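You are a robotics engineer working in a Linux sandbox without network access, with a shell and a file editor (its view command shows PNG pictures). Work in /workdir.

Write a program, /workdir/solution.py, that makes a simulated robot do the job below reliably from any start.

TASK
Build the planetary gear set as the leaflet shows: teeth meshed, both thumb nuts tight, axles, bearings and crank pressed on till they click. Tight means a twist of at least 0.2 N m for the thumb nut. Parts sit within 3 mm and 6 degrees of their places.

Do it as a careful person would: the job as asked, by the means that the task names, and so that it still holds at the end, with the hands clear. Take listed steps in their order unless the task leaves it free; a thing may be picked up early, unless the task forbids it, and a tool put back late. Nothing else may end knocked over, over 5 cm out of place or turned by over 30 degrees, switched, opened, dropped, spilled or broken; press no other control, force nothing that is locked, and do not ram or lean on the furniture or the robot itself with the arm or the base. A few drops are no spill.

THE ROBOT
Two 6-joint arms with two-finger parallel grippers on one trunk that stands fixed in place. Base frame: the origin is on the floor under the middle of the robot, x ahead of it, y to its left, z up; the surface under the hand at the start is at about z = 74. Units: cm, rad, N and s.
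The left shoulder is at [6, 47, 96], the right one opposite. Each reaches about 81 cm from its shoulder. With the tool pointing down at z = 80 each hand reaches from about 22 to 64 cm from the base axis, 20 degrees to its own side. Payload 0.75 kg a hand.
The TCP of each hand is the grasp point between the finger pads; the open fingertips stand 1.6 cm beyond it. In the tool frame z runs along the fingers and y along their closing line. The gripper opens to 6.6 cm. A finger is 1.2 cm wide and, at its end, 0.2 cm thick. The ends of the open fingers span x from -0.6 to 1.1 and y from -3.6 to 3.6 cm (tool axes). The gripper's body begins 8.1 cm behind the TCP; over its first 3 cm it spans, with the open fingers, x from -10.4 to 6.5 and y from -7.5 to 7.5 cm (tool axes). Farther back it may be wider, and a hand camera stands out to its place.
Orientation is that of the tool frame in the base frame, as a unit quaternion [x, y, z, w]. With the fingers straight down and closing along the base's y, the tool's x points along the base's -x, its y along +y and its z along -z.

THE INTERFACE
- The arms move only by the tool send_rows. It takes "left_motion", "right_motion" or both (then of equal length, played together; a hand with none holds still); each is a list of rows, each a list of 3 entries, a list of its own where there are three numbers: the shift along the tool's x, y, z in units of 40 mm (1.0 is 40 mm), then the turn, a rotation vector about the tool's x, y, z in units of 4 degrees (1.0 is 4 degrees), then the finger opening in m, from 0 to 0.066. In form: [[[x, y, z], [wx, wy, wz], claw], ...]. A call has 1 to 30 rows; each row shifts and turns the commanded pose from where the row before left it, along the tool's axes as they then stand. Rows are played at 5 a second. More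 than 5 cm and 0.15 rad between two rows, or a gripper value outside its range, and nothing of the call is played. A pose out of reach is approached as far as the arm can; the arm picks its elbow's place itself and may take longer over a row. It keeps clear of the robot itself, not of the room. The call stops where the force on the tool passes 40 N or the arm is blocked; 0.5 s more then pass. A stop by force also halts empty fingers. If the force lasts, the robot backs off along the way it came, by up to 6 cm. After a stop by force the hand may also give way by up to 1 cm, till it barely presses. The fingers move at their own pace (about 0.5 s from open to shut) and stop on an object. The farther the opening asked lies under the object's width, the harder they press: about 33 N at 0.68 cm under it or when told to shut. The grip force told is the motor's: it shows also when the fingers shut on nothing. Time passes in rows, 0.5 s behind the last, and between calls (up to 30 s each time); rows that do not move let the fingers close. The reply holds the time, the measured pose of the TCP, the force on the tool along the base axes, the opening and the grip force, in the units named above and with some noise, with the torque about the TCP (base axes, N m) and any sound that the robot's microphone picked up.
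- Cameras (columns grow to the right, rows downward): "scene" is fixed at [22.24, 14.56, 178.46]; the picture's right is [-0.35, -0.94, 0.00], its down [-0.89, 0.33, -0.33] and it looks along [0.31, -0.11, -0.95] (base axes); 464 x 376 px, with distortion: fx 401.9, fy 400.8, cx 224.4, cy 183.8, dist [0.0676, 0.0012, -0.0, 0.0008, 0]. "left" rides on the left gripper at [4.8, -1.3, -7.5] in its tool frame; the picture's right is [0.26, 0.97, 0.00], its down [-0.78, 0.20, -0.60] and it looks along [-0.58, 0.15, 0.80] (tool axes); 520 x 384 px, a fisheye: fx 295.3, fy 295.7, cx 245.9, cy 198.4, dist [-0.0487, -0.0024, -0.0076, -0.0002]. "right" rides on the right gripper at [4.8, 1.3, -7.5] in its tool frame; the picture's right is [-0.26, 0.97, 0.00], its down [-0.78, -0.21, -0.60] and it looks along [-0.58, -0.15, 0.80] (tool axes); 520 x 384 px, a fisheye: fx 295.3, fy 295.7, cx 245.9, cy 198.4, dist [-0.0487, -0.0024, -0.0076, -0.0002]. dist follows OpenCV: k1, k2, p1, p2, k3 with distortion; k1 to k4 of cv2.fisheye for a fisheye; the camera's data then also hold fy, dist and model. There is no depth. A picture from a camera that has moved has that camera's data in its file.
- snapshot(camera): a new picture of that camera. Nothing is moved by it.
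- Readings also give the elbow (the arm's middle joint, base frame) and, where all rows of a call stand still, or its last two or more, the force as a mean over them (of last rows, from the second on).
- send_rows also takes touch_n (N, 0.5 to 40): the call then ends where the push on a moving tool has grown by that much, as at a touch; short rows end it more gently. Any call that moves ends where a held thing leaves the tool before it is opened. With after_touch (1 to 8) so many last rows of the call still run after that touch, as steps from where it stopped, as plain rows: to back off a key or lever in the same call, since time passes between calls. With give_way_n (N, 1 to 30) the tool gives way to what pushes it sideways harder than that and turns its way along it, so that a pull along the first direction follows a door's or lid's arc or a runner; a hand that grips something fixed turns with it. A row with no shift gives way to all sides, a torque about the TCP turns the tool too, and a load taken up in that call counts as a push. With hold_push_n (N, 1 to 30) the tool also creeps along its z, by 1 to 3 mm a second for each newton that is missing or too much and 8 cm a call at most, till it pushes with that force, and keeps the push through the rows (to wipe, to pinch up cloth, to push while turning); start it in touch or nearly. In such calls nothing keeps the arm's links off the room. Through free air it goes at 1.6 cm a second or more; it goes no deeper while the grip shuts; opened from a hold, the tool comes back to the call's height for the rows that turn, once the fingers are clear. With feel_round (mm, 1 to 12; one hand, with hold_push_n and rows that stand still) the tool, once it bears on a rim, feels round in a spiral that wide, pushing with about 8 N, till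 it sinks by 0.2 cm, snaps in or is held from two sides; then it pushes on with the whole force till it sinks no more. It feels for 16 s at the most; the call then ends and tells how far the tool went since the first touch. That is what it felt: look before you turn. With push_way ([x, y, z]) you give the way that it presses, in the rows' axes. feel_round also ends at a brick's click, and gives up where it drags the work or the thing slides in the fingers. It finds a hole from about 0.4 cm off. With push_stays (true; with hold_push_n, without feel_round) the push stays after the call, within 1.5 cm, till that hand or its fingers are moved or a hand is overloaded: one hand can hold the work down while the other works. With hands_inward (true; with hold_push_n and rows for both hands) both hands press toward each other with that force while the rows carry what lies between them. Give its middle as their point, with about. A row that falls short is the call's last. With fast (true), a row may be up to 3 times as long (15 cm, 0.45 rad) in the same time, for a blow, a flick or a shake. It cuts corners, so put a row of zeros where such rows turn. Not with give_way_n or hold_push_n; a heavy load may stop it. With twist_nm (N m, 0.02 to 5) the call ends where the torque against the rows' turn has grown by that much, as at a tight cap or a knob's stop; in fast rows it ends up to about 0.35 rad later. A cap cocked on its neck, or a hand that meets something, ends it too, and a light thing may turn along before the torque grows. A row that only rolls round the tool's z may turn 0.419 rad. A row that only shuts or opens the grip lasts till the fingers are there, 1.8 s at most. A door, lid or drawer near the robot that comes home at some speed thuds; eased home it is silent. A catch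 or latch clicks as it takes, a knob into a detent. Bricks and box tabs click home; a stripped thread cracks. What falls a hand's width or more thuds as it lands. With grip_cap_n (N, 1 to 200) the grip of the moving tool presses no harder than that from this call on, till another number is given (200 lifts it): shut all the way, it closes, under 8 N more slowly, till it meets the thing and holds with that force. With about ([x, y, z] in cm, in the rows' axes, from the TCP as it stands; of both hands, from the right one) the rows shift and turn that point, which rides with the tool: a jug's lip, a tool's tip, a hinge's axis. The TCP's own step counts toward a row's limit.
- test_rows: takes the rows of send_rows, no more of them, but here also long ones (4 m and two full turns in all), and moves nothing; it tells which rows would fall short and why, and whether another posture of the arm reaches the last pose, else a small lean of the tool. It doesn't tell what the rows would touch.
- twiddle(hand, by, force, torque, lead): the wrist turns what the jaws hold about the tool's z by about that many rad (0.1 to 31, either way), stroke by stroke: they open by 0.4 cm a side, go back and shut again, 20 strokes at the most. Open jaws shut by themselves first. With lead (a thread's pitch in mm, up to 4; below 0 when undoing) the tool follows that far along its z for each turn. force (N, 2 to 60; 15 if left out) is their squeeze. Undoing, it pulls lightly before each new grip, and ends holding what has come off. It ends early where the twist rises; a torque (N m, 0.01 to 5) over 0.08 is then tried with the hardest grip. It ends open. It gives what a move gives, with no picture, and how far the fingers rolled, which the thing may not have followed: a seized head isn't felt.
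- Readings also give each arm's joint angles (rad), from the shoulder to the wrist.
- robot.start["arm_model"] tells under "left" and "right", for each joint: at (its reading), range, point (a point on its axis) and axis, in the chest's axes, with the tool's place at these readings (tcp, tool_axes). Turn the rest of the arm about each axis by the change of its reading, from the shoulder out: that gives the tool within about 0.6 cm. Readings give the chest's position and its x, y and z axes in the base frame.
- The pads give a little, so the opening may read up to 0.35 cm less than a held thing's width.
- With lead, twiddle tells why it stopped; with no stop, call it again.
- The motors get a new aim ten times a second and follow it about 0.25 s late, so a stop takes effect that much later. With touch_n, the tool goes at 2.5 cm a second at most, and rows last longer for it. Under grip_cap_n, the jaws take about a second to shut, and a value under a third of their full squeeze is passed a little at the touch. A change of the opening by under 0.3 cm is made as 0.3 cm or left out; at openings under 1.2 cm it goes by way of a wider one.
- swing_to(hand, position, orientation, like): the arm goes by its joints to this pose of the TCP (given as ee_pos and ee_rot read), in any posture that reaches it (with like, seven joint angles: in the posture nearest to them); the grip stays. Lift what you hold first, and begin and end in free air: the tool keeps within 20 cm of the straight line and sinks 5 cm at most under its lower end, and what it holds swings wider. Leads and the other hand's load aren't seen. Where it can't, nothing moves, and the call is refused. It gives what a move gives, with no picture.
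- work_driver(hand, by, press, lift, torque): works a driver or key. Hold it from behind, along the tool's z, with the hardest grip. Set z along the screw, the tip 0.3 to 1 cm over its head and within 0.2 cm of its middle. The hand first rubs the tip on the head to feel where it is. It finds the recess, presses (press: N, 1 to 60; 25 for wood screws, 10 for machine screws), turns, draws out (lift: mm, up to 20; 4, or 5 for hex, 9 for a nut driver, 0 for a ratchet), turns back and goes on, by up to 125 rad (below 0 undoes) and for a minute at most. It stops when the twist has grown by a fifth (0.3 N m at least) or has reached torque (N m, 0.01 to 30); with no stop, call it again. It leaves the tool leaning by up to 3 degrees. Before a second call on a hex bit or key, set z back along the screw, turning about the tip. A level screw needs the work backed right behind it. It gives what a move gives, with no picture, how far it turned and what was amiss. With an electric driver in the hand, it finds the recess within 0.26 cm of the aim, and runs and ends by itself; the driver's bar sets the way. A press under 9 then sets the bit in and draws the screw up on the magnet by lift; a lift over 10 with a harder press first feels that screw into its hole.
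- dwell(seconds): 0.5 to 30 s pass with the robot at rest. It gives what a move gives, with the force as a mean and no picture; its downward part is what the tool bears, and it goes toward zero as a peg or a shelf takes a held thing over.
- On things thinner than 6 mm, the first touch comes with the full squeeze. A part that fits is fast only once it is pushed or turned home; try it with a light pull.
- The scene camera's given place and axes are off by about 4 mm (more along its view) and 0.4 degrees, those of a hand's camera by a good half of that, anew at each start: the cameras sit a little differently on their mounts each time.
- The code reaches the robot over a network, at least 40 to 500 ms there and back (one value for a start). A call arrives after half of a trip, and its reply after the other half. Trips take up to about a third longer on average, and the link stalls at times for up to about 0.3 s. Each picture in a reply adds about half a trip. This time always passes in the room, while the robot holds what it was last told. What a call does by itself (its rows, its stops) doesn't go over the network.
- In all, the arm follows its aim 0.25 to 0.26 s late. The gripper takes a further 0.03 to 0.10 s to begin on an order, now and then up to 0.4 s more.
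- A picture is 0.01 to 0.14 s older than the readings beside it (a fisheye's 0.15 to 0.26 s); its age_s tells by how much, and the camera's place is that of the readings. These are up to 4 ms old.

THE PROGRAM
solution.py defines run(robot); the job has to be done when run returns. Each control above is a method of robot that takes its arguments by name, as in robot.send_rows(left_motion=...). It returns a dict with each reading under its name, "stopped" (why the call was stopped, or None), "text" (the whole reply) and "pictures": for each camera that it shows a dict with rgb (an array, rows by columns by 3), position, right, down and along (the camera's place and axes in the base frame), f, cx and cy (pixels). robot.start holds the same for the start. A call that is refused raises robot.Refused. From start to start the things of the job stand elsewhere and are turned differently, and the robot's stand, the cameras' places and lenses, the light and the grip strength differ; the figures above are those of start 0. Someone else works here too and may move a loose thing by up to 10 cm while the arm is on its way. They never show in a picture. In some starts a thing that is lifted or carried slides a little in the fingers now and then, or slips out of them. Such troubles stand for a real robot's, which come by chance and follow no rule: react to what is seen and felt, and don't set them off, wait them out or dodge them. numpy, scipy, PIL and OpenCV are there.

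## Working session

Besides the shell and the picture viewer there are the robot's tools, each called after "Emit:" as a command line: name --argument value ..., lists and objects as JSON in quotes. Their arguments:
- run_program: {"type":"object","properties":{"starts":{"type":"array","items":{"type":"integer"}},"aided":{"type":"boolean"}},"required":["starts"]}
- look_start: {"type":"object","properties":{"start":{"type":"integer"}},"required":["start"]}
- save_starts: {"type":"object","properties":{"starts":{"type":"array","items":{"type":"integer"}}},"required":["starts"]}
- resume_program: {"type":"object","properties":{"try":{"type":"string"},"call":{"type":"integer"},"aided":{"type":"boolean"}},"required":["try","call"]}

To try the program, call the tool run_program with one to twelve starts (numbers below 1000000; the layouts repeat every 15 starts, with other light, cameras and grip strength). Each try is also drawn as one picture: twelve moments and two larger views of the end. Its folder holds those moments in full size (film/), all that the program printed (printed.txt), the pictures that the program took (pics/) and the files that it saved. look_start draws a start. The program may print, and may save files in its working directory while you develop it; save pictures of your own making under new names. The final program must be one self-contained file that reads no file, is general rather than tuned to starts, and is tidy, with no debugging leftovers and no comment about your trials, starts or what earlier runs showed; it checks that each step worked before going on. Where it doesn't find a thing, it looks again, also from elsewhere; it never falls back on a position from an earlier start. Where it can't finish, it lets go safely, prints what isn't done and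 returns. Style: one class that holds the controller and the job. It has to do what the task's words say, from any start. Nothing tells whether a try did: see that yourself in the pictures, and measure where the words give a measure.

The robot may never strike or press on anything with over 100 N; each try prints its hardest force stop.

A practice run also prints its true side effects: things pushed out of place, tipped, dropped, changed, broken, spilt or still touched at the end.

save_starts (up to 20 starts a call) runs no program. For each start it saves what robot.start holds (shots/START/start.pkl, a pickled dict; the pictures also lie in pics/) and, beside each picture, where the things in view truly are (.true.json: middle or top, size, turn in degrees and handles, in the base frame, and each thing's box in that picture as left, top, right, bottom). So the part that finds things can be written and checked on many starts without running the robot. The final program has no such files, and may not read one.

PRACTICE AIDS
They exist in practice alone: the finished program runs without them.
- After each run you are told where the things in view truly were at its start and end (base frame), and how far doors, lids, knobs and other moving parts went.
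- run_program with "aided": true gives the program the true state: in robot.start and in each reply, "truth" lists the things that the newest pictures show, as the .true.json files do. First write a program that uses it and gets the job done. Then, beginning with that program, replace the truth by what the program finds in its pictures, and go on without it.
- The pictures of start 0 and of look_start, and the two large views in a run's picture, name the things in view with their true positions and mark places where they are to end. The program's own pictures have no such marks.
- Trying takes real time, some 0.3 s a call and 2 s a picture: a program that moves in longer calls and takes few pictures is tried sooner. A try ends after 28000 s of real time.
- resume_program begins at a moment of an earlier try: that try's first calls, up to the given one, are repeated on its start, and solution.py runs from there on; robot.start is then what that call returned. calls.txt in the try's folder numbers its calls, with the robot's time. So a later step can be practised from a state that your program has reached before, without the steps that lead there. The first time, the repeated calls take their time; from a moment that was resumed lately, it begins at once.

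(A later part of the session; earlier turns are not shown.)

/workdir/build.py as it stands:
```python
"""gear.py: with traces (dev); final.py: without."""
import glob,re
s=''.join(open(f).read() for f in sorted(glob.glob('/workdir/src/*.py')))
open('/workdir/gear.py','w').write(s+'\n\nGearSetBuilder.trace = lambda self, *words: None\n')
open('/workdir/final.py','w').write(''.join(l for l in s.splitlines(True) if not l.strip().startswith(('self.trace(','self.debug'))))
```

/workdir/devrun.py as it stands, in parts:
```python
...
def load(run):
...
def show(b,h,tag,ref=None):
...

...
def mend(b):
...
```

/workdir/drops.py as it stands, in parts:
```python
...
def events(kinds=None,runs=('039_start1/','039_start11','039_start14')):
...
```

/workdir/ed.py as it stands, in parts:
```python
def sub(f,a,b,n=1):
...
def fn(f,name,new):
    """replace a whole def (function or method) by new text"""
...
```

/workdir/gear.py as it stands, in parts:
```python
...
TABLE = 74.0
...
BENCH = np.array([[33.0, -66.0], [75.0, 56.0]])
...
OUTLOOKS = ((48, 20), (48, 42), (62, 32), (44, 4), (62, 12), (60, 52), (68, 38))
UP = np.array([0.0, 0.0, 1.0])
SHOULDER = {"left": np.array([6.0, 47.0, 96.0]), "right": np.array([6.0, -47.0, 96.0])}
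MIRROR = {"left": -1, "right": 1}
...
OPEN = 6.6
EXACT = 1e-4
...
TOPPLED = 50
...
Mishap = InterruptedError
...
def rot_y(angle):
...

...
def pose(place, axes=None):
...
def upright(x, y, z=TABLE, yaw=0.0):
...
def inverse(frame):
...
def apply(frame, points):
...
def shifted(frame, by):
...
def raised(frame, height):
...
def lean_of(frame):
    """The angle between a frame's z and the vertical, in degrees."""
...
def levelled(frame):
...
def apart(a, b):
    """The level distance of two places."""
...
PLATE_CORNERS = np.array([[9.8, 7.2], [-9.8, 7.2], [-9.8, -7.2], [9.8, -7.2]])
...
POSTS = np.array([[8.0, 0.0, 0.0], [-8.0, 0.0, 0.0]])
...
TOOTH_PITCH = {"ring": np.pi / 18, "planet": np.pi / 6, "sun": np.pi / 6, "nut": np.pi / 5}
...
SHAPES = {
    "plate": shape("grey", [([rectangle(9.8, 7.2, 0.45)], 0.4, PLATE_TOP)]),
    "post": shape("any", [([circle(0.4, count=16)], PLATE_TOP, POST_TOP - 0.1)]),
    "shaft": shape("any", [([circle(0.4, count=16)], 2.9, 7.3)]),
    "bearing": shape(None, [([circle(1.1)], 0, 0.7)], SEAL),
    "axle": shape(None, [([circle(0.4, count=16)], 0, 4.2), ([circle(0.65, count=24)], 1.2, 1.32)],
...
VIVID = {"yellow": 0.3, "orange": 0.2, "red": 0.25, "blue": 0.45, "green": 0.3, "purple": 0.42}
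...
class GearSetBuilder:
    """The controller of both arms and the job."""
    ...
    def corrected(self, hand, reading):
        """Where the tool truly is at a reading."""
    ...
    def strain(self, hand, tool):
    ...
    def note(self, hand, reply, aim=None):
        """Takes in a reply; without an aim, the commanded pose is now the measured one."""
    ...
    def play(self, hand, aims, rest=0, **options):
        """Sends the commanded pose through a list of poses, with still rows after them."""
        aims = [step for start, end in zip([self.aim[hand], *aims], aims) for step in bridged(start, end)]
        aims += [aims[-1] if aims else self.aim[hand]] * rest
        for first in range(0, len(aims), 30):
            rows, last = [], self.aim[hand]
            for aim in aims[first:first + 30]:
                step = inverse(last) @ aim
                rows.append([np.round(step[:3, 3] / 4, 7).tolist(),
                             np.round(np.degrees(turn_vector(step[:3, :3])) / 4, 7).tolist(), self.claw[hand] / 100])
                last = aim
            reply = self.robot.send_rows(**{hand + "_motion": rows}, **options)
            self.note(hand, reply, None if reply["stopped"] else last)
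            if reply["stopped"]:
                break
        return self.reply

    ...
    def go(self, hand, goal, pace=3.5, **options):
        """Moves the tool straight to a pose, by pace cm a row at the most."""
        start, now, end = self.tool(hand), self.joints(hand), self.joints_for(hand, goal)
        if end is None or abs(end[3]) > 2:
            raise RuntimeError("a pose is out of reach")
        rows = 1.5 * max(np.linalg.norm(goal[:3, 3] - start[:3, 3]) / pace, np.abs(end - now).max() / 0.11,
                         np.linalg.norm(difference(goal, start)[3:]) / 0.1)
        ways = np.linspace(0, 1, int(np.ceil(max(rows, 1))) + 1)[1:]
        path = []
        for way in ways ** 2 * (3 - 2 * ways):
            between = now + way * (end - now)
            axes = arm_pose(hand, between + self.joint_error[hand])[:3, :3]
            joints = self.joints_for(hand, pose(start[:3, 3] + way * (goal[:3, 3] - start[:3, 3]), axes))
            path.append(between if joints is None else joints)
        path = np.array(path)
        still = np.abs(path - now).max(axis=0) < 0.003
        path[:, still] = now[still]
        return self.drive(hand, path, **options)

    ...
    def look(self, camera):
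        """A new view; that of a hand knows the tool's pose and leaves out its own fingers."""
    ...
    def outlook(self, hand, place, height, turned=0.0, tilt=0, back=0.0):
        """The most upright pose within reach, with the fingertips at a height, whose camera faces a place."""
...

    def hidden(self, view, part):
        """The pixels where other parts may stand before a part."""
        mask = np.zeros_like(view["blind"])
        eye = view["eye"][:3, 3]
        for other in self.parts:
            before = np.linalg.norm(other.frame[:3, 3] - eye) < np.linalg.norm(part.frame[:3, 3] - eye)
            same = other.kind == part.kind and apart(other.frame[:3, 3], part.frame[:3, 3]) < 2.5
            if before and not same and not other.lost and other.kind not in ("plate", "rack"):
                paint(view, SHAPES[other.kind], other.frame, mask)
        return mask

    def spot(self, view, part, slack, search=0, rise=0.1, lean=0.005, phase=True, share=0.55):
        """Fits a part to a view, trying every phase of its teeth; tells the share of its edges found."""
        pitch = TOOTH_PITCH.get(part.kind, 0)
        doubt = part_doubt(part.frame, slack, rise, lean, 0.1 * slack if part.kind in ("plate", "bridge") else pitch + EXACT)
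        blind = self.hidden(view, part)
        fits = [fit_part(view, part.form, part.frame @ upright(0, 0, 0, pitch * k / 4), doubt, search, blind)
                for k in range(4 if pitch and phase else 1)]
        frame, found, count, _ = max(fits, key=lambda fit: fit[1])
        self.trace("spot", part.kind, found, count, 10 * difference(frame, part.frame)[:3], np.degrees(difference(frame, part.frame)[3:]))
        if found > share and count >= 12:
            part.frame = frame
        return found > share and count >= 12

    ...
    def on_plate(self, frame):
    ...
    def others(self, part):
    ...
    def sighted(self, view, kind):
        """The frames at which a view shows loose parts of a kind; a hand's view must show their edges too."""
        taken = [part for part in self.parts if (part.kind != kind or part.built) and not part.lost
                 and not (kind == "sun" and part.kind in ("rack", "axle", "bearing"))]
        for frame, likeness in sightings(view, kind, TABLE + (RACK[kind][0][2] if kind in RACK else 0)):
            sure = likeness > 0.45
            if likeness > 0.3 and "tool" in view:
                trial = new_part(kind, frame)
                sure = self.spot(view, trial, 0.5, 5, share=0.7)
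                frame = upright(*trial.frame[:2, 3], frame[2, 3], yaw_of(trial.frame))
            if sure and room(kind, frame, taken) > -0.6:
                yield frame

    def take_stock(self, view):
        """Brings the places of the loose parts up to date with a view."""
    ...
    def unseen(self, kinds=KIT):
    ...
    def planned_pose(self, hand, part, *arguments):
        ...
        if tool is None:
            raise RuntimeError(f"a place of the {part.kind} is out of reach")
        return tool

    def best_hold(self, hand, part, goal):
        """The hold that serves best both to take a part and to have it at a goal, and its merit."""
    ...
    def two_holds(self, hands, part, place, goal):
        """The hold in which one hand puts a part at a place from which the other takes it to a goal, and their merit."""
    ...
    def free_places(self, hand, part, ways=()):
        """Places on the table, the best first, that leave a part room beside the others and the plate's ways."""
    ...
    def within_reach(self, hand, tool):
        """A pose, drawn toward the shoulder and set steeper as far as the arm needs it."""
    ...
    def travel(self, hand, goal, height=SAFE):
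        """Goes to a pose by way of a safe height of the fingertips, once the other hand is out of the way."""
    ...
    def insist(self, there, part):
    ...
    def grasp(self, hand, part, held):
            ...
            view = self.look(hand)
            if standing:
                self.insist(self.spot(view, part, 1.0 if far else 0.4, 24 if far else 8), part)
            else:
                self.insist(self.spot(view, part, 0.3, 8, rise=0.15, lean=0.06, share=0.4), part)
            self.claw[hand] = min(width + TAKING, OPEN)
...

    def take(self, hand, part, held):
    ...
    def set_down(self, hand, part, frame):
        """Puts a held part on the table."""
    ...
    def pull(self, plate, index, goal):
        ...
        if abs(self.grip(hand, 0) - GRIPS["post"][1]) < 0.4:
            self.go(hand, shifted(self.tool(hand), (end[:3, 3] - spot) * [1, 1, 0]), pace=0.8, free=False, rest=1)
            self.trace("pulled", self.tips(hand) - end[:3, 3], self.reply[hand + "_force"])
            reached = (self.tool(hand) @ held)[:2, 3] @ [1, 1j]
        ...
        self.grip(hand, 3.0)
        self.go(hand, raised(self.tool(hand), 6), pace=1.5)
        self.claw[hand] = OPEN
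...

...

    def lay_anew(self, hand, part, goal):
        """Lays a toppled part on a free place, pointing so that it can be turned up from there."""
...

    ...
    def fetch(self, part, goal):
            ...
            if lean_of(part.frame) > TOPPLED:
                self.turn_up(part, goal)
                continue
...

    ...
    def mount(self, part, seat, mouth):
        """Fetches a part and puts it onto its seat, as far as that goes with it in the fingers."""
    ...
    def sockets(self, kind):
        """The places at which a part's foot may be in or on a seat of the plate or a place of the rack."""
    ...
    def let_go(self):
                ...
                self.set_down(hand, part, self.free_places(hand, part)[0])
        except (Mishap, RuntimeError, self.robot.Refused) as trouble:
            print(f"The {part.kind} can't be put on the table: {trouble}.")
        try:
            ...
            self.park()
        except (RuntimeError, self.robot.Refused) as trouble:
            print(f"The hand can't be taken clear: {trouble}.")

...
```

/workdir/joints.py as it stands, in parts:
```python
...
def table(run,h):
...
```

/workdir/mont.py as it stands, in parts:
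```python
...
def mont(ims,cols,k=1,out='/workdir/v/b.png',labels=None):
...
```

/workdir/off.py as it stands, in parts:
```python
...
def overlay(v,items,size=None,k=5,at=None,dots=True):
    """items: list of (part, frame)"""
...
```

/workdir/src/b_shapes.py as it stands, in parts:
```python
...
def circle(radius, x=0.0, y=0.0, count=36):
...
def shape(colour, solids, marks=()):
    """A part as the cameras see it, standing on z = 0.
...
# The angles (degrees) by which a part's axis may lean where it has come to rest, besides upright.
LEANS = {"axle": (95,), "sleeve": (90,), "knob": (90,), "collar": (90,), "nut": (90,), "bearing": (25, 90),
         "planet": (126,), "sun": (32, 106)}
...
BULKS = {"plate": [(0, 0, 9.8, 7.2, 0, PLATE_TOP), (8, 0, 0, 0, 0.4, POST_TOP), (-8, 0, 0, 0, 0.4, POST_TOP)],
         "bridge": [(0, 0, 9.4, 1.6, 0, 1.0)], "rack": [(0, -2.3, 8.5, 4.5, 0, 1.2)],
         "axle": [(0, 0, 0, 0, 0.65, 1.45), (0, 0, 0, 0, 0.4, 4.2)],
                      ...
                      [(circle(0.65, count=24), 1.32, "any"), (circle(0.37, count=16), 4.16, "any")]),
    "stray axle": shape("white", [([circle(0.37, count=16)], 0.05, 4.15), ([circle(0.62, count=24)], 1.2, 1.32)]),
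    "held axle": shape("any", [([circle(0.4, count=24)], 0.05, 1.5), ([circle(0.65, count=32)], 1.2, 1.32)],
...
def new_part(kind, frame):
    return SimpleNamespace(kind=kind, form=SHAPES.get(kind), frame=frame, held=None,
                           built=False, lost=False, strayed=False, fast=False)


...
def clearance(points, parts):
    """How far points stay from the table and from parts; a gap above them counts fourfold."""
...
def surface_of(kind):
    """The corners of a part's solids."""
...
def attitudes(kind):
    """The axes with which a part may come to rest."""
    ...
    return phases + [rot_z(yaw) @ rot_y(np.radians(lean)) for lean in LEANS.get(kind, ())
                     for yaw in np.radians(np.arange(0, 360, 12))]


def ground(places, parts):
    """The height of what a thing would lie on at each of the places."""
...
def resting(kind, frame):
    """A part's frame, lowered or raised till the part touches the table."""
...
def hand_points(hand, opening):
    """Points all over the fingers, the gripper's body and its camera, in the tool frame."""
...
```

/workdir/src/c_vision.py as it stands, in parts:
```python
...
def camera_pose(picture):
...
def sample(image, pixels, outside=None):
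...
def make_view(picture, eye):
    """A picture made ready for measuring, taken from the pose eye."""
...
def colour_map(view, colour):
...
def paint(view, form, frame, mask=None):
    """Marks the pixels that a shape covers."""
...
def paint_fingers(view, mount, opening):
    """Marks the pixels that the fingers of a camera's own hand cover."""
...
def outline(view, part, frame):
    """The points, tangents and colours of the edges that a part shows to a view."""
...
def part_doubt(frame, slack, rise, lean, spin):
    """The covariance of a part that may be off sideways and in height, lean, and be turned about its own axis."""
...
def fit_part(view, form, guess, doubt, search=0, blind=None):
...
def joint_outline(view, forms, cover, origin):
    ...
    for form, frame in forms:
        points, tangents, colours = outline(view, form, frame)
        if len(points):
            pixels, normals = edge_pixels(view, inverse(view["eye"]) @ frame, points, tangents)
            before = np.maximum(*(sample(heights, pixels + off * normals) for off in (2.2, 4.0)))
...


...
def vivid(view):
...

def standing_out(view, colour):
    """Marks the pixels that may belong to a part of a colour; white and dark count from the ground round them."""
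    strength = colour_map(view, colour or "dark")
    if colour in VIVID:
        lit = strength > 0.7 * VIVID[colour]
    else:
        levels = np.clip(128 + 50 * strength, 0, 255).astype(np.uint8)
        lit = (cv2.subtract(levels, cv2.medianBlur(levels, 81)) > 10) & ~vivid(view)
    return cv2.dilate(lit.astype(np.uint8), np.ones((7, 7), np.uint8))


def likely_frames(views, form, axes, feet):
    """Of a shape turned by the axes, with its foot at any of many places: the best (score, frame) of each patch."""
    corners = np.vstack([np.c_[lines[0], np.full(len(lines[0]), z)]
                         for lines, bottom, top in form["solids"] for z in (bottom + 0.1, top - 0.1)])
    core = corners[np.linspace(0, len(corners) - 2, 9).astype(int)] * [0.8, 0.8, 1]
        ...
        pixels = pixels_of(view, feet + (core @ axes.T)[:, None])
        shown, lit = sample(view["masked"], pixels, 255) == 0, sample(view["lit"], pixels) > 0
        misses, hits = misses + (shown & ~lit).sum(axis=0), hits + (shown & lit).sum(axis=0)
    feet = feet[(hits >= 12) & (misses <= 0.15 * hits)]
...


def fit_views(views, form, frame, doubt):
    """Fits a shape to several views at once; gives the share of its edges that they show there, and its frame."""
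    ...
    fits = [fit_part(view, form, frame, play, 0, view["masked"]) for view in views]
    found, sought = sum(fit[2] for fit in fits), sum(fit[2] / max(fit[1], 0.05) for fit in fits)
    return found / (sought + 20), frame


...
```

View /workdir/v/b.png

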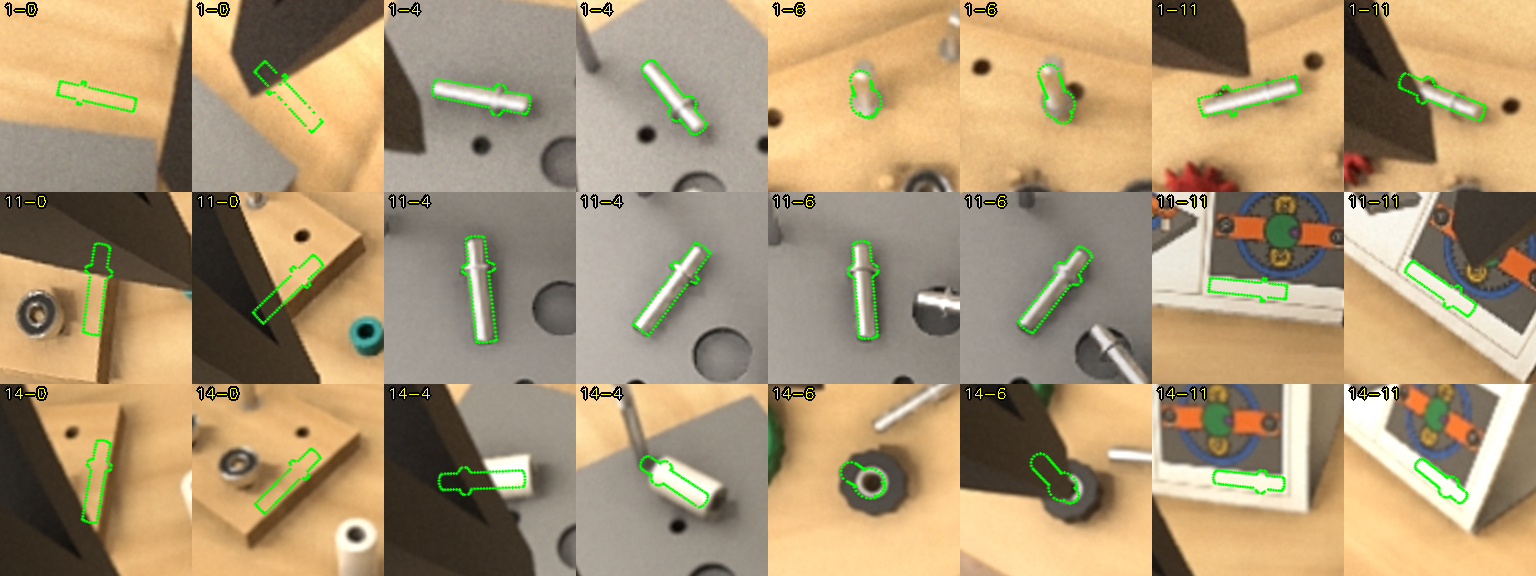

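```bash
cd /workdir && python3 - <<'E'
from ed import *
sub('b','''    "stray axle": shape("white",''','''    "stray axle": shape("any", [([circle(0.4, count=16)], 0.05, 4.15), ([circle(0.65, count=24)], 1.2, 1.32)],
                        [(circle(0.37, count=16), 4.16, "any")]),
    "lying axle": shape("white",''')
sub('b','''    return SimpleNamespace(kind=kind, form=SHAPES.get(kind), frame=frame, held=None,
                           built=False, lost=False, strayed=False, fast=False)''','''    return SimpleNamespace(kind=kind, frame=frame, held=None, built=False, lost=False, strayed=False, fast=False)


def stray_form(kind, frame):
    """The shape by which a part is told where it isn't known what lies round it."""
    return SHAPES.get(("lying " if lean_of(frame) > TOPPLED else "stray ") + kind, SHAPES[kind])''')
sub('d','''        fits = [fit_part(view, part.form, part.frame''','''        form = stray_form(part.kind, part.frame) if part.strayed else SHAPES[part.kind]
        fits = [fit_part(view, form, part.frame''')
fn('c','standing_out','''
def standing_out(view, colour):
    """Marks the pixels that may belong to a part of a colour; a neutral one counts from the ground round it."""
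    key = "lit", colour
    if key not in view["maps"]:
        if colour in VIVID:
            lit = colour_map(view, colour) > 0.7 * VIVID[colour]
        else:
            strength = colour_map(view, "white" if colour == "any" else colour or "dark")
            levels = np.clip(128 + 50 * strength, 0, 255).astype(np.uint8)
            compare = cv2.absdiff if colour == "any" else cv2.subtract
            lit = (compare(levels, cv2.medianBlur(levels, 81)) > 8) & ~vivid(view)
        view["maps"][key] = cv2.dilate(lit.astype(np.uint8), np.ones((7, 7), np.uint8))
    return view["maps"][key]
''')
sub('c','''        shown, lit = sample(view["masked"], pixels, 255) == 0, sample(view["lit"], pixels) > 0
''','''        shown, lit = sample(view["masked"], pixels, 255) == 0, sample(standing_out(view, form["colour"]), pixels) > 0
''')
sub('c','''    found, sought = sum(fit[2] for fit in fits), sum(fit[2] / max(fit[1], 0.05) for fit in fits)
    return found / (sought + 20), frame''','''    found = sorted(share * count / (count + 8) for _, share, count, _ in fits)
    return 0.6 * found[-2] + 0.4 * np.mean(found), frame''')
fn('h','locate','''
    def locate(self, part, views, place, reach):
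        """Seeks a part round a place in several views, in any attitude; gives the best frame and its merit."""
        kind, colour = part.kind, SHAPES[part.kind]["colour"]
        known = [other for other in self.others(part) if not other.lost]
        alike = [(SHAPES["post"], self.plate.frame @ pose(post)) for post in POSTS]
        alike += [(SHAPES["shaft"], other.frame) for other in known if other.kind == "sun"]
        alike += [(SHAPES[other.kind], other.frame) for other in known if other.kind not in ("plate", "rack")
                  and SHAPES[other.kind]["colour"] in (set(VIVID) & {colour} or (None, "white", "dark"))]
        for view in views:
            view["masked"] = view["blind"].copy()
            for other in alike:
                paint(view, *other, view["masked"])
        steps = np.arange(-reach, reach, 0.25)
        grid = np.stack(np.meshgrid(steps, steps), axis=-1).reshape(-1, 2) + place[:2]
        grid = grid[(apart(grid, place) < reach) & (grid[:, 0] > self.front) & (grid[:, 0] < BENCH[1, 0])]
        grid, options, fits = np.c_[grid, ground(grid, known)], [], []
        for axes in attitudes(kind):
            lying = resting(kind, pose(-axes[:, 2] * SHAPES[kind]["height"] / 2, axes))
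            feet = grid + lying[:3, 3] - TABLE * UP
            options += likely_frames(views, stray_form(kind, lying), axes,
                                     np.vstack([feet, self.sockets(kind)]) if lean_of(lying) < 4 else feet)
        for _, frame in sorted(options, key=lambda option: 0.01 * apart(option[1][:3, 3], place) - option[0])[:12]:
            for lean in (0.005, 0.2) if lean_of(frame) < 4 else (0.1,):
                doubt = part_doubt(frame, 0.3, 0.3, lean, TOOTH_PITCH.get(kind, 0.1 if kind == "bridge" else EXACT))
                share, fit = fit_views(views, stray_form(kind, frame), frame, doubt)
                fits.append((fit, share - 0.2 * lean - 0.01 * apart(fit[:3, 3], place)))
        self.debug = fits, options
        return max(fits, key=lambda fit: fit[1], default=(None, 0.0))
''')
E
sed -i '/p.form=gear/d' devrun.py
python3 build.py
cat > t1.py <<'E'
from drops import *
import time
ims=[];lab=[]
for run,i,b,part,views,T in events(sys.argv[1:]):
    mend(b); b.trace=lambda *a: None; t0=time.time(); was=part.frame
    f,m=b.locate(part,views,part.frame[:3,3],13); fits,options=b.debug
    f=was if f is None else f
    form=stray_form(part.kind,f); mid=apply(f,[0,0,form['height']/2])
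    far=[(s,np.linalg.norm(apply(g,[0,0,form['height']/2])-mid),g[:3,2]@f[:3,2]) for g,s in fits]
    t=min(T,key=lambda t: apart(t['centre'],mid)) if T else None
    print(run,i,part.kind,'%.2f rival %.2f flip %.2f lean %3.0f n %d'%(m,max([s for s,d,c in far if d>1],default=0),max([s for s,d,c in far if d<1 and c<.7],default=0),lean_of(f),len(options)),mid,(np.array(t['centre'])-mid,t['tilt']) if t else '', '%.1fs'%(time.time()-t0))
    for v in views[:2]: ims.append(overlay(v,[(form,f)],size=48,k=1.6)); lab.append(f'{run[5:]}-{i}')
mont(ims,10,1,labels=lab)
E
python3 t1.py axle sleeve nut knob collar sun crank
```

```text
start1 0 axle 0.50 rival 0.35 flip 0.00 lean   2 n 173 [ 48.77 -19.22  77.89] (array([-0.27,  0.12,  0.01]), 0) 2.6s
start1 1 sleeve 0.04 rival 0.01 flip 0.00 lean  97 n 112 [ 51.66 -38.21  76.82] (array([ 6.34, -4.39, -1.12]), 0) 1.6s
start1 3 nut 0.41 rival 0.40 flip 0.36 lean  72 n 206 [ 44.99 -28.67  74.76]  1.6s
start1 4 axle 0.64 rival 0.44 flip 0.55 lean  99 n 222 [ 50.51 -13.6   76.73] (array([-0.21,  0.2 , -0.33]), 95) 2.5s
start1 5 knob 0.81 rival 0.00 flip 0.56 lean  76 n 42 [ 45.25 -13.84  76.64]  1.7s
start1 6 axle 0.44 rival 0.31 flip 0.00 lean  19 n 319 [ 64.74 -42.44  77.42] (array([ 4.66,  1.64, -1.12]), 0) 3.8s
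start1 7 collar 0.78 rival 0.00 flip 0.64 lean  93 n 31 [ 49.14 -14.5   76.74] (array([-0.24,  0.1 , -0.24]), 90) 1.3s
start1 8 sleeve 0.86 rival 0.25 flip 0.74 lean  96 n 222 [ 58.88 -43.69  75.2 ] (array([-0.08, -0.01, -0.4 ]), 90) 2.3s
start1 10 nut 0.79 rival 0.00 flip 0.75 lean 123 n 379 [ 55.47 -38.98  74.74]  2.6s
start1 11 axle 0.46 rival 0.36 flip 0.45 lean  95 n 343 [ 66.5  -34.38  76.44] (array([-0.1 ,  0.18, -0.44]), 95) 3.4s
start1 12 sun 0.71 rival 0.00 flip 0.00 lean   0 n 180 [ 60.46 -31.78  76.66] (array([-0.26,  0.18,  2.44]), 0) 2.3s
start1 13 crank 0.90 rival 0.00 flip 0.00 lean   0 n 1 [ 49.31 -41.71  74.61]  0.1s
start11 0 axle 0.45 rival 0.38 flip 0.00 lean   0 n 177 [ 61.58 -49.45  75.87] (array([0.02, 0.65, 0.23]), 0) 2.5s
start11 1 sleeve 0.84 rival 0.00 flip 0.76 lean  97 n 234 [ 40.77 -37.11  75.06] (array([ 0.13,  0.21, -0.26]), 90) 2.1s
start11 3 nut 0.89 rival 0.00 flip 0.71 lean   0 n 136 [ 50.07 -20.45  76.71]  1.9s
start11 4 axle 0.59 rival 0.27 flip 0.49 lean  92 n 165 [ 47.33 -14.67  76.42] (array([-0.23,  0.37, -0.12]), 92) 2.5s
start11 5 knob 0.87 rival 0.00 flip 0.68 lean  93 n 37 [ 55.16 -49.31  74.74]  1.6s
start11 6 axle 0.62 rival 0.53 flip 0.58 lean  91 n 205 [ 47.37 -14.64  76.34] (array([-0.27,  0.34, -0.04]), 92) 2.8s
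start11 7 collar 0.84 rival 0.00 flip 0.62 lean   0 n 42 [ 43.22 -10.86  76.29] (array([-0.12,  0.36,  0.01]), 180) 1.1s
start11 8 sleeve 0.82 rival 0.46 flip 0.72 lean  93 n 138 [ 45.3  -18.09  76.93] (array([-0.  ,  0.29, -0.33]), 90) 1.8s
start11 10 nut 0.81 rival 0.66 flip 0.70 lean   0 n 262 [ 49.9  -20.84  76.76]  2.2s
start11 11 axle 0.47 rival 0.32 flip 0.00 lean   1 n 78 [ 69.5  -24.67  77.33] (array([-0.1 ,  0.67,  0.17]), 0) 1.9s
start11 12 sun 0.74 rival 0.00 flip 0.00 lean   0 n 147 [ 53.81 -35.26  75.13] (array([-0.01,  0.46,  2.57]), 0) 2.5s
start11 13 crank 0.90 rival 0.00 flip 0.00 lean   0 n 2 [ 43.62 -42.9   74.47]  0.3s
start14 0 axle 0.49 rival 0.32 flip 0.00 lean   6 n 142 [ 43.79 -47.41  75.54] (array([ 9.21, -2.89,  0.56]), 0) 2.8s
start14 1 sleeve 0.70 rival 0.00 flip 0.67 lean  97 n 127 [ 50.79 -15.19  76.44] (array([ 0.01, -0.01,  0.16]), 90) 1.8s
start14 3 nut 0.90 rival 0.00 flip 0.79 lean   0 n 164 [ 42.96 -45.81  74.53]  1.6s
start14 4 axle 0.32 rival 0.28 flip 0.00 lean   0 n 166 [ 49.44 -24.17  77.35] (array([-0.04, -0.03,  0.55]), 0) 2.2s
start14 5 knob 0.85 rival 0.00 flip 0.74 lean  98 n 29 [ 53.55 -35.34  74.41]  1.6s
start14 6 axle 0.42 rival 0.35 flip 0.00 lean   1 n 180 [ 53.1  -50.53  75.43] (array([-0.1 ,  0.23,  0.67]), 0) 3.0s
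start14 7 collar 0.71 rival 0.00 flip 0.68 lean  88 n 51 [ 52.39 -26.8   76.13] (array([0.01, 0.1 , 0.37]), 90) 1.3s
start14 10 nut 0.35 rival 0.28 flip 0.00 lean 107 n 386 [ 48.05 -32.5   75.13]  2.5s
start14 11 axle 0.34 rival 0.30 flip 0.00 lean   0 n 88 [ 68.33 -30.13  76.83] (array([-0.13,  0.03,  0.67]), 0) 2.5s
start14 12 sun 0.70 rival 0.00 flip 0.00 lean   0 n 136 [ 63.4  -29.84  76.25] (array([-0.  ,  0.14,  2.85]), 0) 2.5s
start14 13 crank 0.90 rival 0.00 flip 0.00 lean   0 n 2 [ 45.4  -40.1   74.14]  0.3s
```

View /workdir/v/b.png

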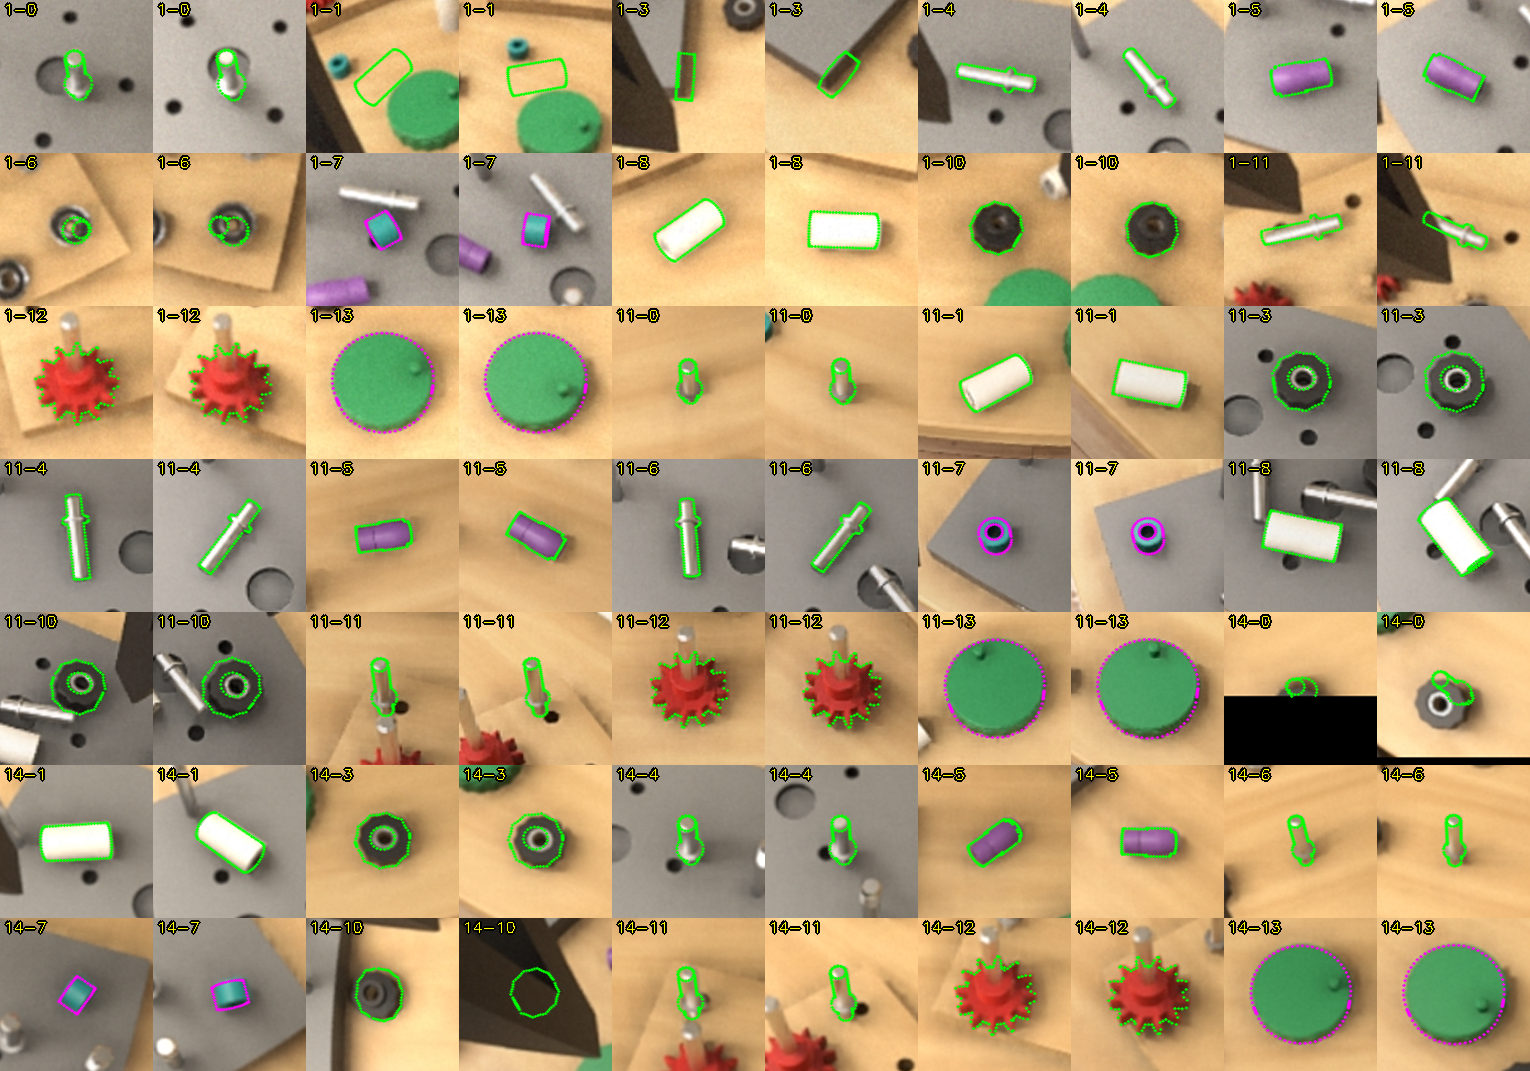

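```bash
cd /workdir && python3 - <<'E'
from ed import *
sub('b','''    "stray axle": shape("any", [([circle(0.4, count=16)], 0.05, 4.15), ([circle(0.65, count=24)], 1.2, 1.32)],
                        [(circle(0.37, count=16), 4.16, "any")]),
''','')
sub('b','''


def stray_form(kind, frame):
    """The shape by which a part is told where it isn't known what lies round it."""
    return SHAPES.get(("lying " if lean_of(frame) > TOPPLED else "stray ") + kind, SHAPES[kind])''','')
sub('b','(0, -2.3, 8.5, 4.5, 0, 1.2)','(0, -2.3, 8.5, 4.5, 0, 1.4)')
sub('b','"nut": (90,),','"nut": (90, 180),')
sub('b','''                     for yaw in np.radians(np.arange(0, 360, 12))]''','''                     for yaw in np.radians(np.arange(0, 360 if lean < 180 else 36, 12))]''')
sub('d','''        form = stray_form(part.kind, part.frame) if part.strayed else SHAPES[part.kind]
''','''        form = self.form_of(part.kind, part.frame)
''')
sub('d','''    def hidden(''','''    def form_of(self, kind, frame):
        """The shape by which a part is told at a frame; bare steel looks different lying, and over the plate."""
        if kind == "axle" and lean_of(frame) > TOPPLED:
            return SHAPES["lying axle"]
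        if kind == "axle" and np.all(np.abs(self.on_plate(frame)[:2, 3]) < PLATE_CORNERS[0]):
            return SHAPES["set axle"]
        return SHAPES[kind]

    def hidden(''')
sub('c','''            strength = colour_map(view, "white" if colour == "any" else colour or "dark")
            levels = np.clip(128 + 50 * strength, 0, 255).astype(np.uint8)
            compare = cv2.absdiff if colour == "any" else cv2.subtract
''','''            levels = np.clip(128 + 50 * colour_map(view, colour or "white"), 0, 255).astype(np.uint8)
            compare = cv2.subtract if colour else cv2.absdiff
''')
sub('c','def likely_frames(views, form, axes, feet):','def likely_frames(views, form_at, axes, feet):')
sub('c','''    corners = np.vstack([np.c_[lines[0], np.full(len(lines[0]), z)]
                         for lines, bottom, top in form["solids"] for z in (bottom + 0.1, top - 0.1)])''','''    form = form_at(pose(feet[0], axes))
    corners = np.vstack([np.c_[lines[0], np.full(len(lines[0]), z)]
                         for lines, bottom, top in form["solids"] for z in (bottom + 0.1, top - 0.1)])''')
sub('c','''            points, tangents, colours = outline(view, form, frame)
            if len(points):
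                normals =''','''            points, tangents, colours = outline(view, form_at(frame), frame)
            if len(points):
                normals =''')
sub('h','likely_frames(views, stray_form(kind, lying), axes,','likely_frames(views, lambda frame: self.form_of(kind, frame), axes,')
sub('h','fit_views(views, stray_form(kind, frame), frame, doubt)','fit_views(views, self.form_of(kind, frame), frame, doubt)')
sub('h','part_doubt(frame, 0.3, 0.3, lean,','part_doubt(frame, 0.3, 0.12 + lean, lean,')
sub('h','''            view["masked"] = view["blind"].copy()
            for other in alike:
                paint(view, *other, view["masked"])
''','''            masked = view["blind"].copy()
            for other in alike:
                paint(view, *other, masked)
            view["masked"] = cv2.dilate(masked, np.ones((7, 7), np.uint8))
''')
E
python3 build.py; sed -i 's/stray_form(/b.form_of(/' t1.py; python3 t1.py axle nut bearing
```

```text
start1 0 axle 0.54 rival 0.35 flip 0.00 lean   0 n 180 [ 48.78 -19.2   77.84] (array([-0.28,  0.1 ,  0.06]), 0) 2.6s
start1 2 bearing 0.84 rival 0.00 flip 0.54 lean  30 n 1656 [ 63.34 -38.71  76.41] (array([-0.14,  0.01, -0.21]), 29) 4.4s
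start1 3 nut 0.41 rival 0.38 flip 0.35 lean  72 n 183 [ 45.02 -28.63  74.73]  1.8s
start1 4 axle 0.63 rival 0.45 flip 0.52 lean  99 n 221 [ 50.52 -13.59  76.7 ] (array([-0.22,  0.19, -0.3 ]), 95) 2.7s
start1 6 axle 0.62 rival 0.17 flip 0.00 lean   1 n 317 [ 67.04 -37.07  77.44] (array([-0.24,  0.17,  0.06]), 0) 3.1s
start1 9 bearing 0.85 rival 0.00 flip 0.54 lean  43 n 861 [ 50.4  -13.19  76.59] (array([ 12.5 , -25.51,  -0.39]), 29) 2.9s
start1 10 nut 0.80 rival 0.00 flip 0.79 lean 179 n 410 [ 55.72 -39.15  74.72]  2.8s
start1 11 axle 0.70 rival 0.49 flip 0.00 lean   1 n 345 [ 68.28 -40.86  77.44] (array([-0.18,  0.16,  0.06]), 0) 3.5s
start11 0 axle 0.64 rival 0.24 flip 0.00 lean   1 n 170 [ 61.55 -49.45  75.95] (array([0.05, 0.65, 0.15]), 0) 2.5s
start11 2 bearing 0.82 rival 0.00 flip 0.00 lean   6 n 1087 [ 48.41 -50.1   74.44] (array([15.09, 19.4 ,  2.06]), 0) 2.8s
start11 3 nut 0.89 rival 0.26 flip 0.85 lean   0 n 146 [ 50.09 -20.46  76.67]  2.2s
start11 4 axle 0.60 rival 0.41 flip 0.49 lean  94 n 157 [ 47.31 -14.68  76.37] (array([-0.21,  0.38, -0.07]), 92) 2.2s
start11 6 axle 0.61 rival 0.53 flip 0.58 lean  91 n 198 [ 47.37 -14.64  76.35] (array([-0.27,  0.34, -0.05]), 92) 2.5s
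start11 10 nut 0.82 rival 0.65 flip 0.77 lean   0 n 273 [ 49.96 -20.87  76.67]  2.5s
start11 11 axle 0.61 rival 0.30 flip 0.00 lean   0 n 81 [ 69.46 -24.63  77.4 ] (array([-0.06,  0.63,  0.1 ]), 0) 1.7s
start14 0 axle 0.64 rival 0.16 flip 0.00 lean   0 n 125 [ 52.86 -50.49  75.7 ] (array([0.14, 0.19, 0.4 ]), 0) 2.2s
start14 2 bearing 0.83 rival 0.00 flip 0.00 lean   0 n 928 [ 61.7  -49.52  74.17] (array([ 1.  , 13.32,  2.33]), 0) 2.7s
start14 3 nut 0.90 rival 0.24 flip 0.86 lean   0 n 136 [ 42.96 -45.81  74.51]  1.9s
start14 4 axle 0.40 rival 0.33 flip 0.00 lean   1 n 155 [ 49.41 -24.23  77.45] (array([-0.01,  0.03,  0.45]), 0) 2.2s
start14 6 axle 0.60 rival 0.58 flip 0.00 lean   1 n 189 [ 52.93 -50.51  75.69] (array([0.07, 0.21, 0.41]), 0) 2.4s
start14 9 bearing 0.87 rival 0.00 flip 0.00 lean   0 n 1403 [ 41.83 -33.93  74.05] (array([ 0.07, -0.07,  0.25]), 0) 3.4s
start14 10 nut 0.47 rival 0.32 flip 0.33 lean 175 n 398 [ 48.2  -31.78  74.6 ]  2.4s
start14 11 axle 0.64 rival 0.27 flip 0.00 lean   1 n 75 [ 68.18 -30.3   77.16] (array([0.02, 0.2 , 0.34]), 0) 1.8s
```

```bash
cd /workdir && python3 - <<'E'
from devrun import *
import collections
for d in sorted(glob.glob('runs/03[789]*/')):
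    f=open(d+'log.pkl','rb'); c=collections.Counter(); m=9; keys=set()
    while True:
        try: name,n,kw,r=pickle.load(f)
        except EOFError: break
        if name=='send_rows' and isinstance(r,dict):
            keys|=set(r)
            if 'out of reach' in r['text']: c['reach']+=1
            if r['stopped']: c[r['stopped'][:40]]+=1
            for h in ('left','right'): m=min(m,r[h+'_joint angles'][5])
    print(d,dict(c),m)
print(sorted(keys))
E
```

```text
runs/037_start1/ {'stopped in row 9 (right hand): the torqu': 2} 0.054
runs/037_start3/ {'stopped in row 4 (right hand): the held ': 1, 'stopped in row 6 (right hand): the held ': 1} 0.271
runs/037_start4/ {} 0.019
runs/037_start9/ {'reach': 12} -0.445
runs/038_start10/ {'stopped in row 13 (right hand): the torq': 1, 'stopped in row 8 (right hand): the torqu': 1} 0.267
runs/038_start11/ {} 0.384
runs/038_start12/ {} 0.332
runs/038_start13/ {'stopped in row 12 (right hand): the torq': 1, 'stopped in row 8 (right hand): the torqu': 1} 0.457
runs/038_start14/ {} 0.447
runs/038_start2/ {'stopped in row 16 (right hand): the torq': 1, 'stopped in row 9 (right hand): the torqu': 1} 0.417
runs/038_start20/ {'stopped in row 4 (right hand): the held ': 1} 0.463
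runs/038_start4/ {'stopped in row 13 (right hand): the torq': 1, 'stopped in row 16 (right hand): the torq': 1, 'stopped in row 4 (right hand): the torqu': 1, 'stopped in row 17 (right hand): the torq': 1} 0.229
runs/038_start6/ {} 0.269
runs/038_start7/ {} 0.127
runs/038_start8/ {'stopped in row 16 (right hand): the torq': 1, 'stopped in row 11 (right hand): the torq': 1} 0.34
runs/038_start9/ {'stopped in row 14 (right hand): the torq': 1, 'stopped in row 9 (right hand): the torqu': 1, 'stopped in row 5 (right hand): the held ': 1} 0.305
runs/039_start1/ {} 0.232
runs/039_start11/ {} 0.485
runs/039_start14/ {} 0.445
runs/039_start7/ {'reach': 46} -1.834
['chest axes', 'chest position', "left joints allow a turn about the tool's z of", 'left_ee_pos', 'left_ee_rot', 'left_elbow', 'left_force', 'left_ft_torque', 'left_grip_force', 'left_gripper_width', 'left_joint angles', 'left_mean force', 'pictures', 'right hand out of reach, approached as far as the arm can', "right joints allow a turn about the tool's z of", 'right_ee_pos', 'right_ee_rot', 'right_elbow', 'right_force', 'right_ft_torque', 'right_grip_force', 'right_gripper_width', 'right_joint angles', 'right_mean force', 'stopped', 't', 'text', 'truth']
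```

```bash
cd /workdir && python3 - <<'E'
from ed import *
sub('d','''            self.note(hand, reply, None if reply["stopped"] else last)
            if reply["stopped"]:
                break''','''            astray = reply["stopped"] or "out of reach" in reply["text"]
            self.note(hand, reply, None if astray else last)
            if astray:
                break''')
sub('d','''        if end is None or abs(end[3]) > 2:
            raise RuntimeError("a pose is out of reach")''','''        if end is None or abs(end[3]) > 2 or end[4] < 0.08:
            raise Mishap("a pose is out of reach")''')
sub('e','''            raise RuntimeError(f"a place of the {part.kind} is out of reach")''','''            raise Mishap(f"a place of the {part.kind} is out of reach")''')
# stricter sightings
sub('d','''    def spot(self, view, part, slack, search=0, rise=0.1, lean=0.005, phase=True, share=0.55):
        """Fits a part to a view, trying every phase of its teeth; tells the share of its edges found."""''','''    def spot(self, view, part, slack, search=0, rise=0.1, lean=0.005, share=0.55, least=12):
        """Fits a part to a view, trying every phase of its teeth; tells whether enough of its edges show."""''')
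sub('d','for k in range(4 if pitch and phase else 1)]','for k in range(4 if pitch else 1)]')
sub('d','''        if found > share and count >= 12:
            part.frame = frame
        return found > share and count >= 12''','''        if found > share and count >= least:
            part.frame = frame
        return found > share and count >= least''')
sub('d','sure = self.spot(view, trial, 0.5, 5, share=0.7)','sure = self.spot(view, trial, 0.5, 5, share=0.7, least=40)')
# pull
sub('f','''            self.go(hand, shifted(self.tool(hand), (end[:3, 3] - spot) * [1, 1, 0]), pace=0.8, free=False, rest=1)
''','''            stages = [shifted(self.tool(hand), share * (end[:3, 3] - spot) * [1, 1, 0]) for share in np.linspace(1, 0, 21)]
            self.go(hand, min(stages, key=lambda tool: self.strain(hand, tool) == np.inf), pace=0.8, free=False, rest=1)
''')
sub('f','''        self.go(hand, raised(self.tool(hand), 6), pace=1.5)''','''        self.go(hand, self.within_reach(hand, raised(self.tool(hand), 6)), pace=1.5)''')
fn('g','turn_up','''
    def turn_up(self, part):
        """Takes a toppled part a step nearer to standing on the table."""
        hand = min(SHOULDER, key=lambda hand: apart(part.frame[:3, 3], SHOULDER[hand]) - 4 * MIRROR[hand])
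        goals = self.free_places(hand, part)[:25:8]
        goal, held, merit = max(((goal, *self.best_hold(hand, part, goal)) for goal in goals), key=lambda option: option[2])
        self.trace("turn up", part.kind, merit)
        if merit < 0.5:
            goal, held, merit = self.lying_place(hand, part, goal)
        self.take(hand, part, held)
        self.set_down(hand, part, goal)
''')
fn('g','lay_anew','''
    def lying_place(self, hand, part, goal):
        """A free place on which to lay a toppled part so that it can be turned up from there, the hold, and its merit."""
        lean = np.radians(lean_of(part.frame) if 80 < lean_of(part.frame) < 130 else 90)
        places = [resting(part.kind, place @ upright(0, 0, 0, azimuth) @ pose(np.zeros(3), rot_y(lean)))
                  for place in self.free_places(hand, part)[:9:8] for azimuth in np.radians(np.arange(0, 360, 30))]
        return max(((place, *self.two_holds((hand, hand), part, place, goal)) for place in places),
                   key=lambda option: option[2])
''')
sub('g','self.turn_up(part, goal)','self.turn_up(part)')
fn('h','find','''
    def look_round(self, part, place, height):
        """Three views of a place from different sides, with the nearer hand's fingertips as near to a height as may be."""
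        hand, views = min(SHOULDER, key=lambda hand: apart(place, SHOULDER[hand]) - 4 * MIRROR[hand]), []
        points = hand_points(hand, OPEN)
        for turned in (0, 0.7, -0.7):
            tools = [self.outlook(hand, place, level, turned) for level in np.arange(height, 92)]
            tool = next((tool for tool in tools if clearance(apply(tool, points), self.others(part)) > 1), tools[-1])
            self.claw[hand] = OPEN
            self.travel(hand, self.within_reach(hand, tool))
            views.append(self.look(hand))
        return views

    def find(self, part):
        """Looks for a lost part where it was and then all over the table; what seems to be it is checked from near."""
        if self.working:
            self.go(self.working, self.within_reach(self.working, raised(self.tool(self.working), 2)), pace=1)
        form, last = SHAPES[part.kind], part.frame[:3, 3]
        spots = [np.array([x, side * y, TABLE]) for x, y in OUTLOOKS for side in (1, -1)]
        for place in [np.r_[last[:2], TABLE + 1], *sorted(spots, key=lambda spot: apart(spot, last))]:
            frame, merit = self.locate(part, self.look_round(part, place, 89), place, 13)
            self.trace("sought", part.kind, place, merit)
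            if merit > 0.3:
                middle = apply(frame, form["height"] / 2 * UP)
                top = apply(frame, surface_of(part.kind))[:, 2].max()
                height = min(top + 3.5 + form["radius"] + 2 * (part.kind == "sun"), 89)
                frame, merit = self.locate(part, self.look_round(part, middle, height), middle, 2.5)
                self.trace("checked", part.kind, merit, *([] if frame is None else [frame[:3, 3], frame[:3, 2] * 10]))
                if merit > (0.42 if part.kind == "axle" else 0.55):
                    part.frame, part.lost, part.strayed = levelled(frame) if lean_of(frame) < 7 else frame, False, True
                    return
        raise RuntimeError(f"the {part.kind} is nowhere to be seen")
''')
sub('e','''            if standing:
                self.insist(self.spot(view, part, 1.0 if far else 0.4, 24 if far else 8), part)
            else:
                self.insist(self.spot(view, part, 0.3, 8, rise=0.15, lean=0.06, share=0.4), part)''','''            if part.strayed:
                self.insist(self.spot(view, part, 0.3, 8, 0.15, 0.005 if standing else 0.06, 0.4), part)
            else:
                self.insist(self.spot(view, part, 1.0 if far else 0.4, 24 if far else 8), part)''')
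sub('h','''        except (RuntimeError, self.robot.Refused) as trouble:
            print(f"The hand''','''        except (Mishap, RuntimeError, self.robot.Refused) as trouble:
            print(f"The hand''')
sub('h','''        except (RuntimeError, self.robot.Refused) as trouble:
            print(f"Stopping''','''        except (Mishap, RuntimeError, self.robot.Refused) as trouble:
            print(f"Stopping''')
E
python3 build.py
cat > t2.py <<'E'
# replay the stock taking of earlier set-ups with the present acceptance rule
from off import *
for d in sorted(glob.glob('runs/03[789]*/')):
    run=d[5:]
    f='/workdir/runs/'+run+'ck_setup.pkl'
    if not os.path.exists(f): continue
    n,st=pickle.load(open(f,'rb')); b=GearSetBuilder.__new__(GearSetBuilder); b.__dict__.update(st); mend(b); old=b.parts
    b.parts=[p for p in old if p.kind=='plate']; b.trace=lambda *a:None; seen={}
    g=open('/workdir/runs/'+run+'log.pkl','rb'); last=None; k=0
    while True:
        name,m,kw,r=pickle.load(g)
        if m>n: break
        if name!='snapshot':
            last=r; continue
        cam=kw['camera']; p=r['pictures'][cam]; b.reply=last; k+=1
        if cam=='scene': v=make_view(p,shifted(camera_pose(p),b.scene_error))
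        else:
            if k<15: continue
            reading=camera_pose(p)@inverse(b.given_mount[cam]); tool=b.corrected(cam,reading)
            v=make_view(p,tool@b.mount[cam]); v.update(reading=reading,tool=tool,rim=v['blind']); v['blind']=v['rim']|paint_fingers(v,b.mount[cam],last[cam+'_gripper_width'])
        v['wood']=b.wood[cam]; b.take_stock(v)
    print(run,'unseen',b.unseen(),'far',[(p.kind,p.frame[:2,3].round(1)) for p in b.parts if min(apart(p.frame[:3,3],q.frame[:3,3]) for q in old if q.kind==p.kind)>1])
E
python3 t2.py
```

```text
037_start1/ unseen [] far []
037_start3/ unseen [] far []
037_start4/ unseen [] far []
037_start9/ unseen [] far []
038_start10/ unseen [] far []
038_start11/ unseen [] far []
038_start12/ unseen [] far []
038_start13/ unseen [] far []
038_start14/ unseen [] far [('sleeve', array([ 42.8, -12.9]))]
038_start2/ unseen [] far []
038_start20/ unseen [] far []
038_start4/ unseen [] far []
038_start6/ unseen [] far []
038_start7/ unseen [] far []
038_start8/ unseen [] far []
038_start9/ unseen [] far []
```

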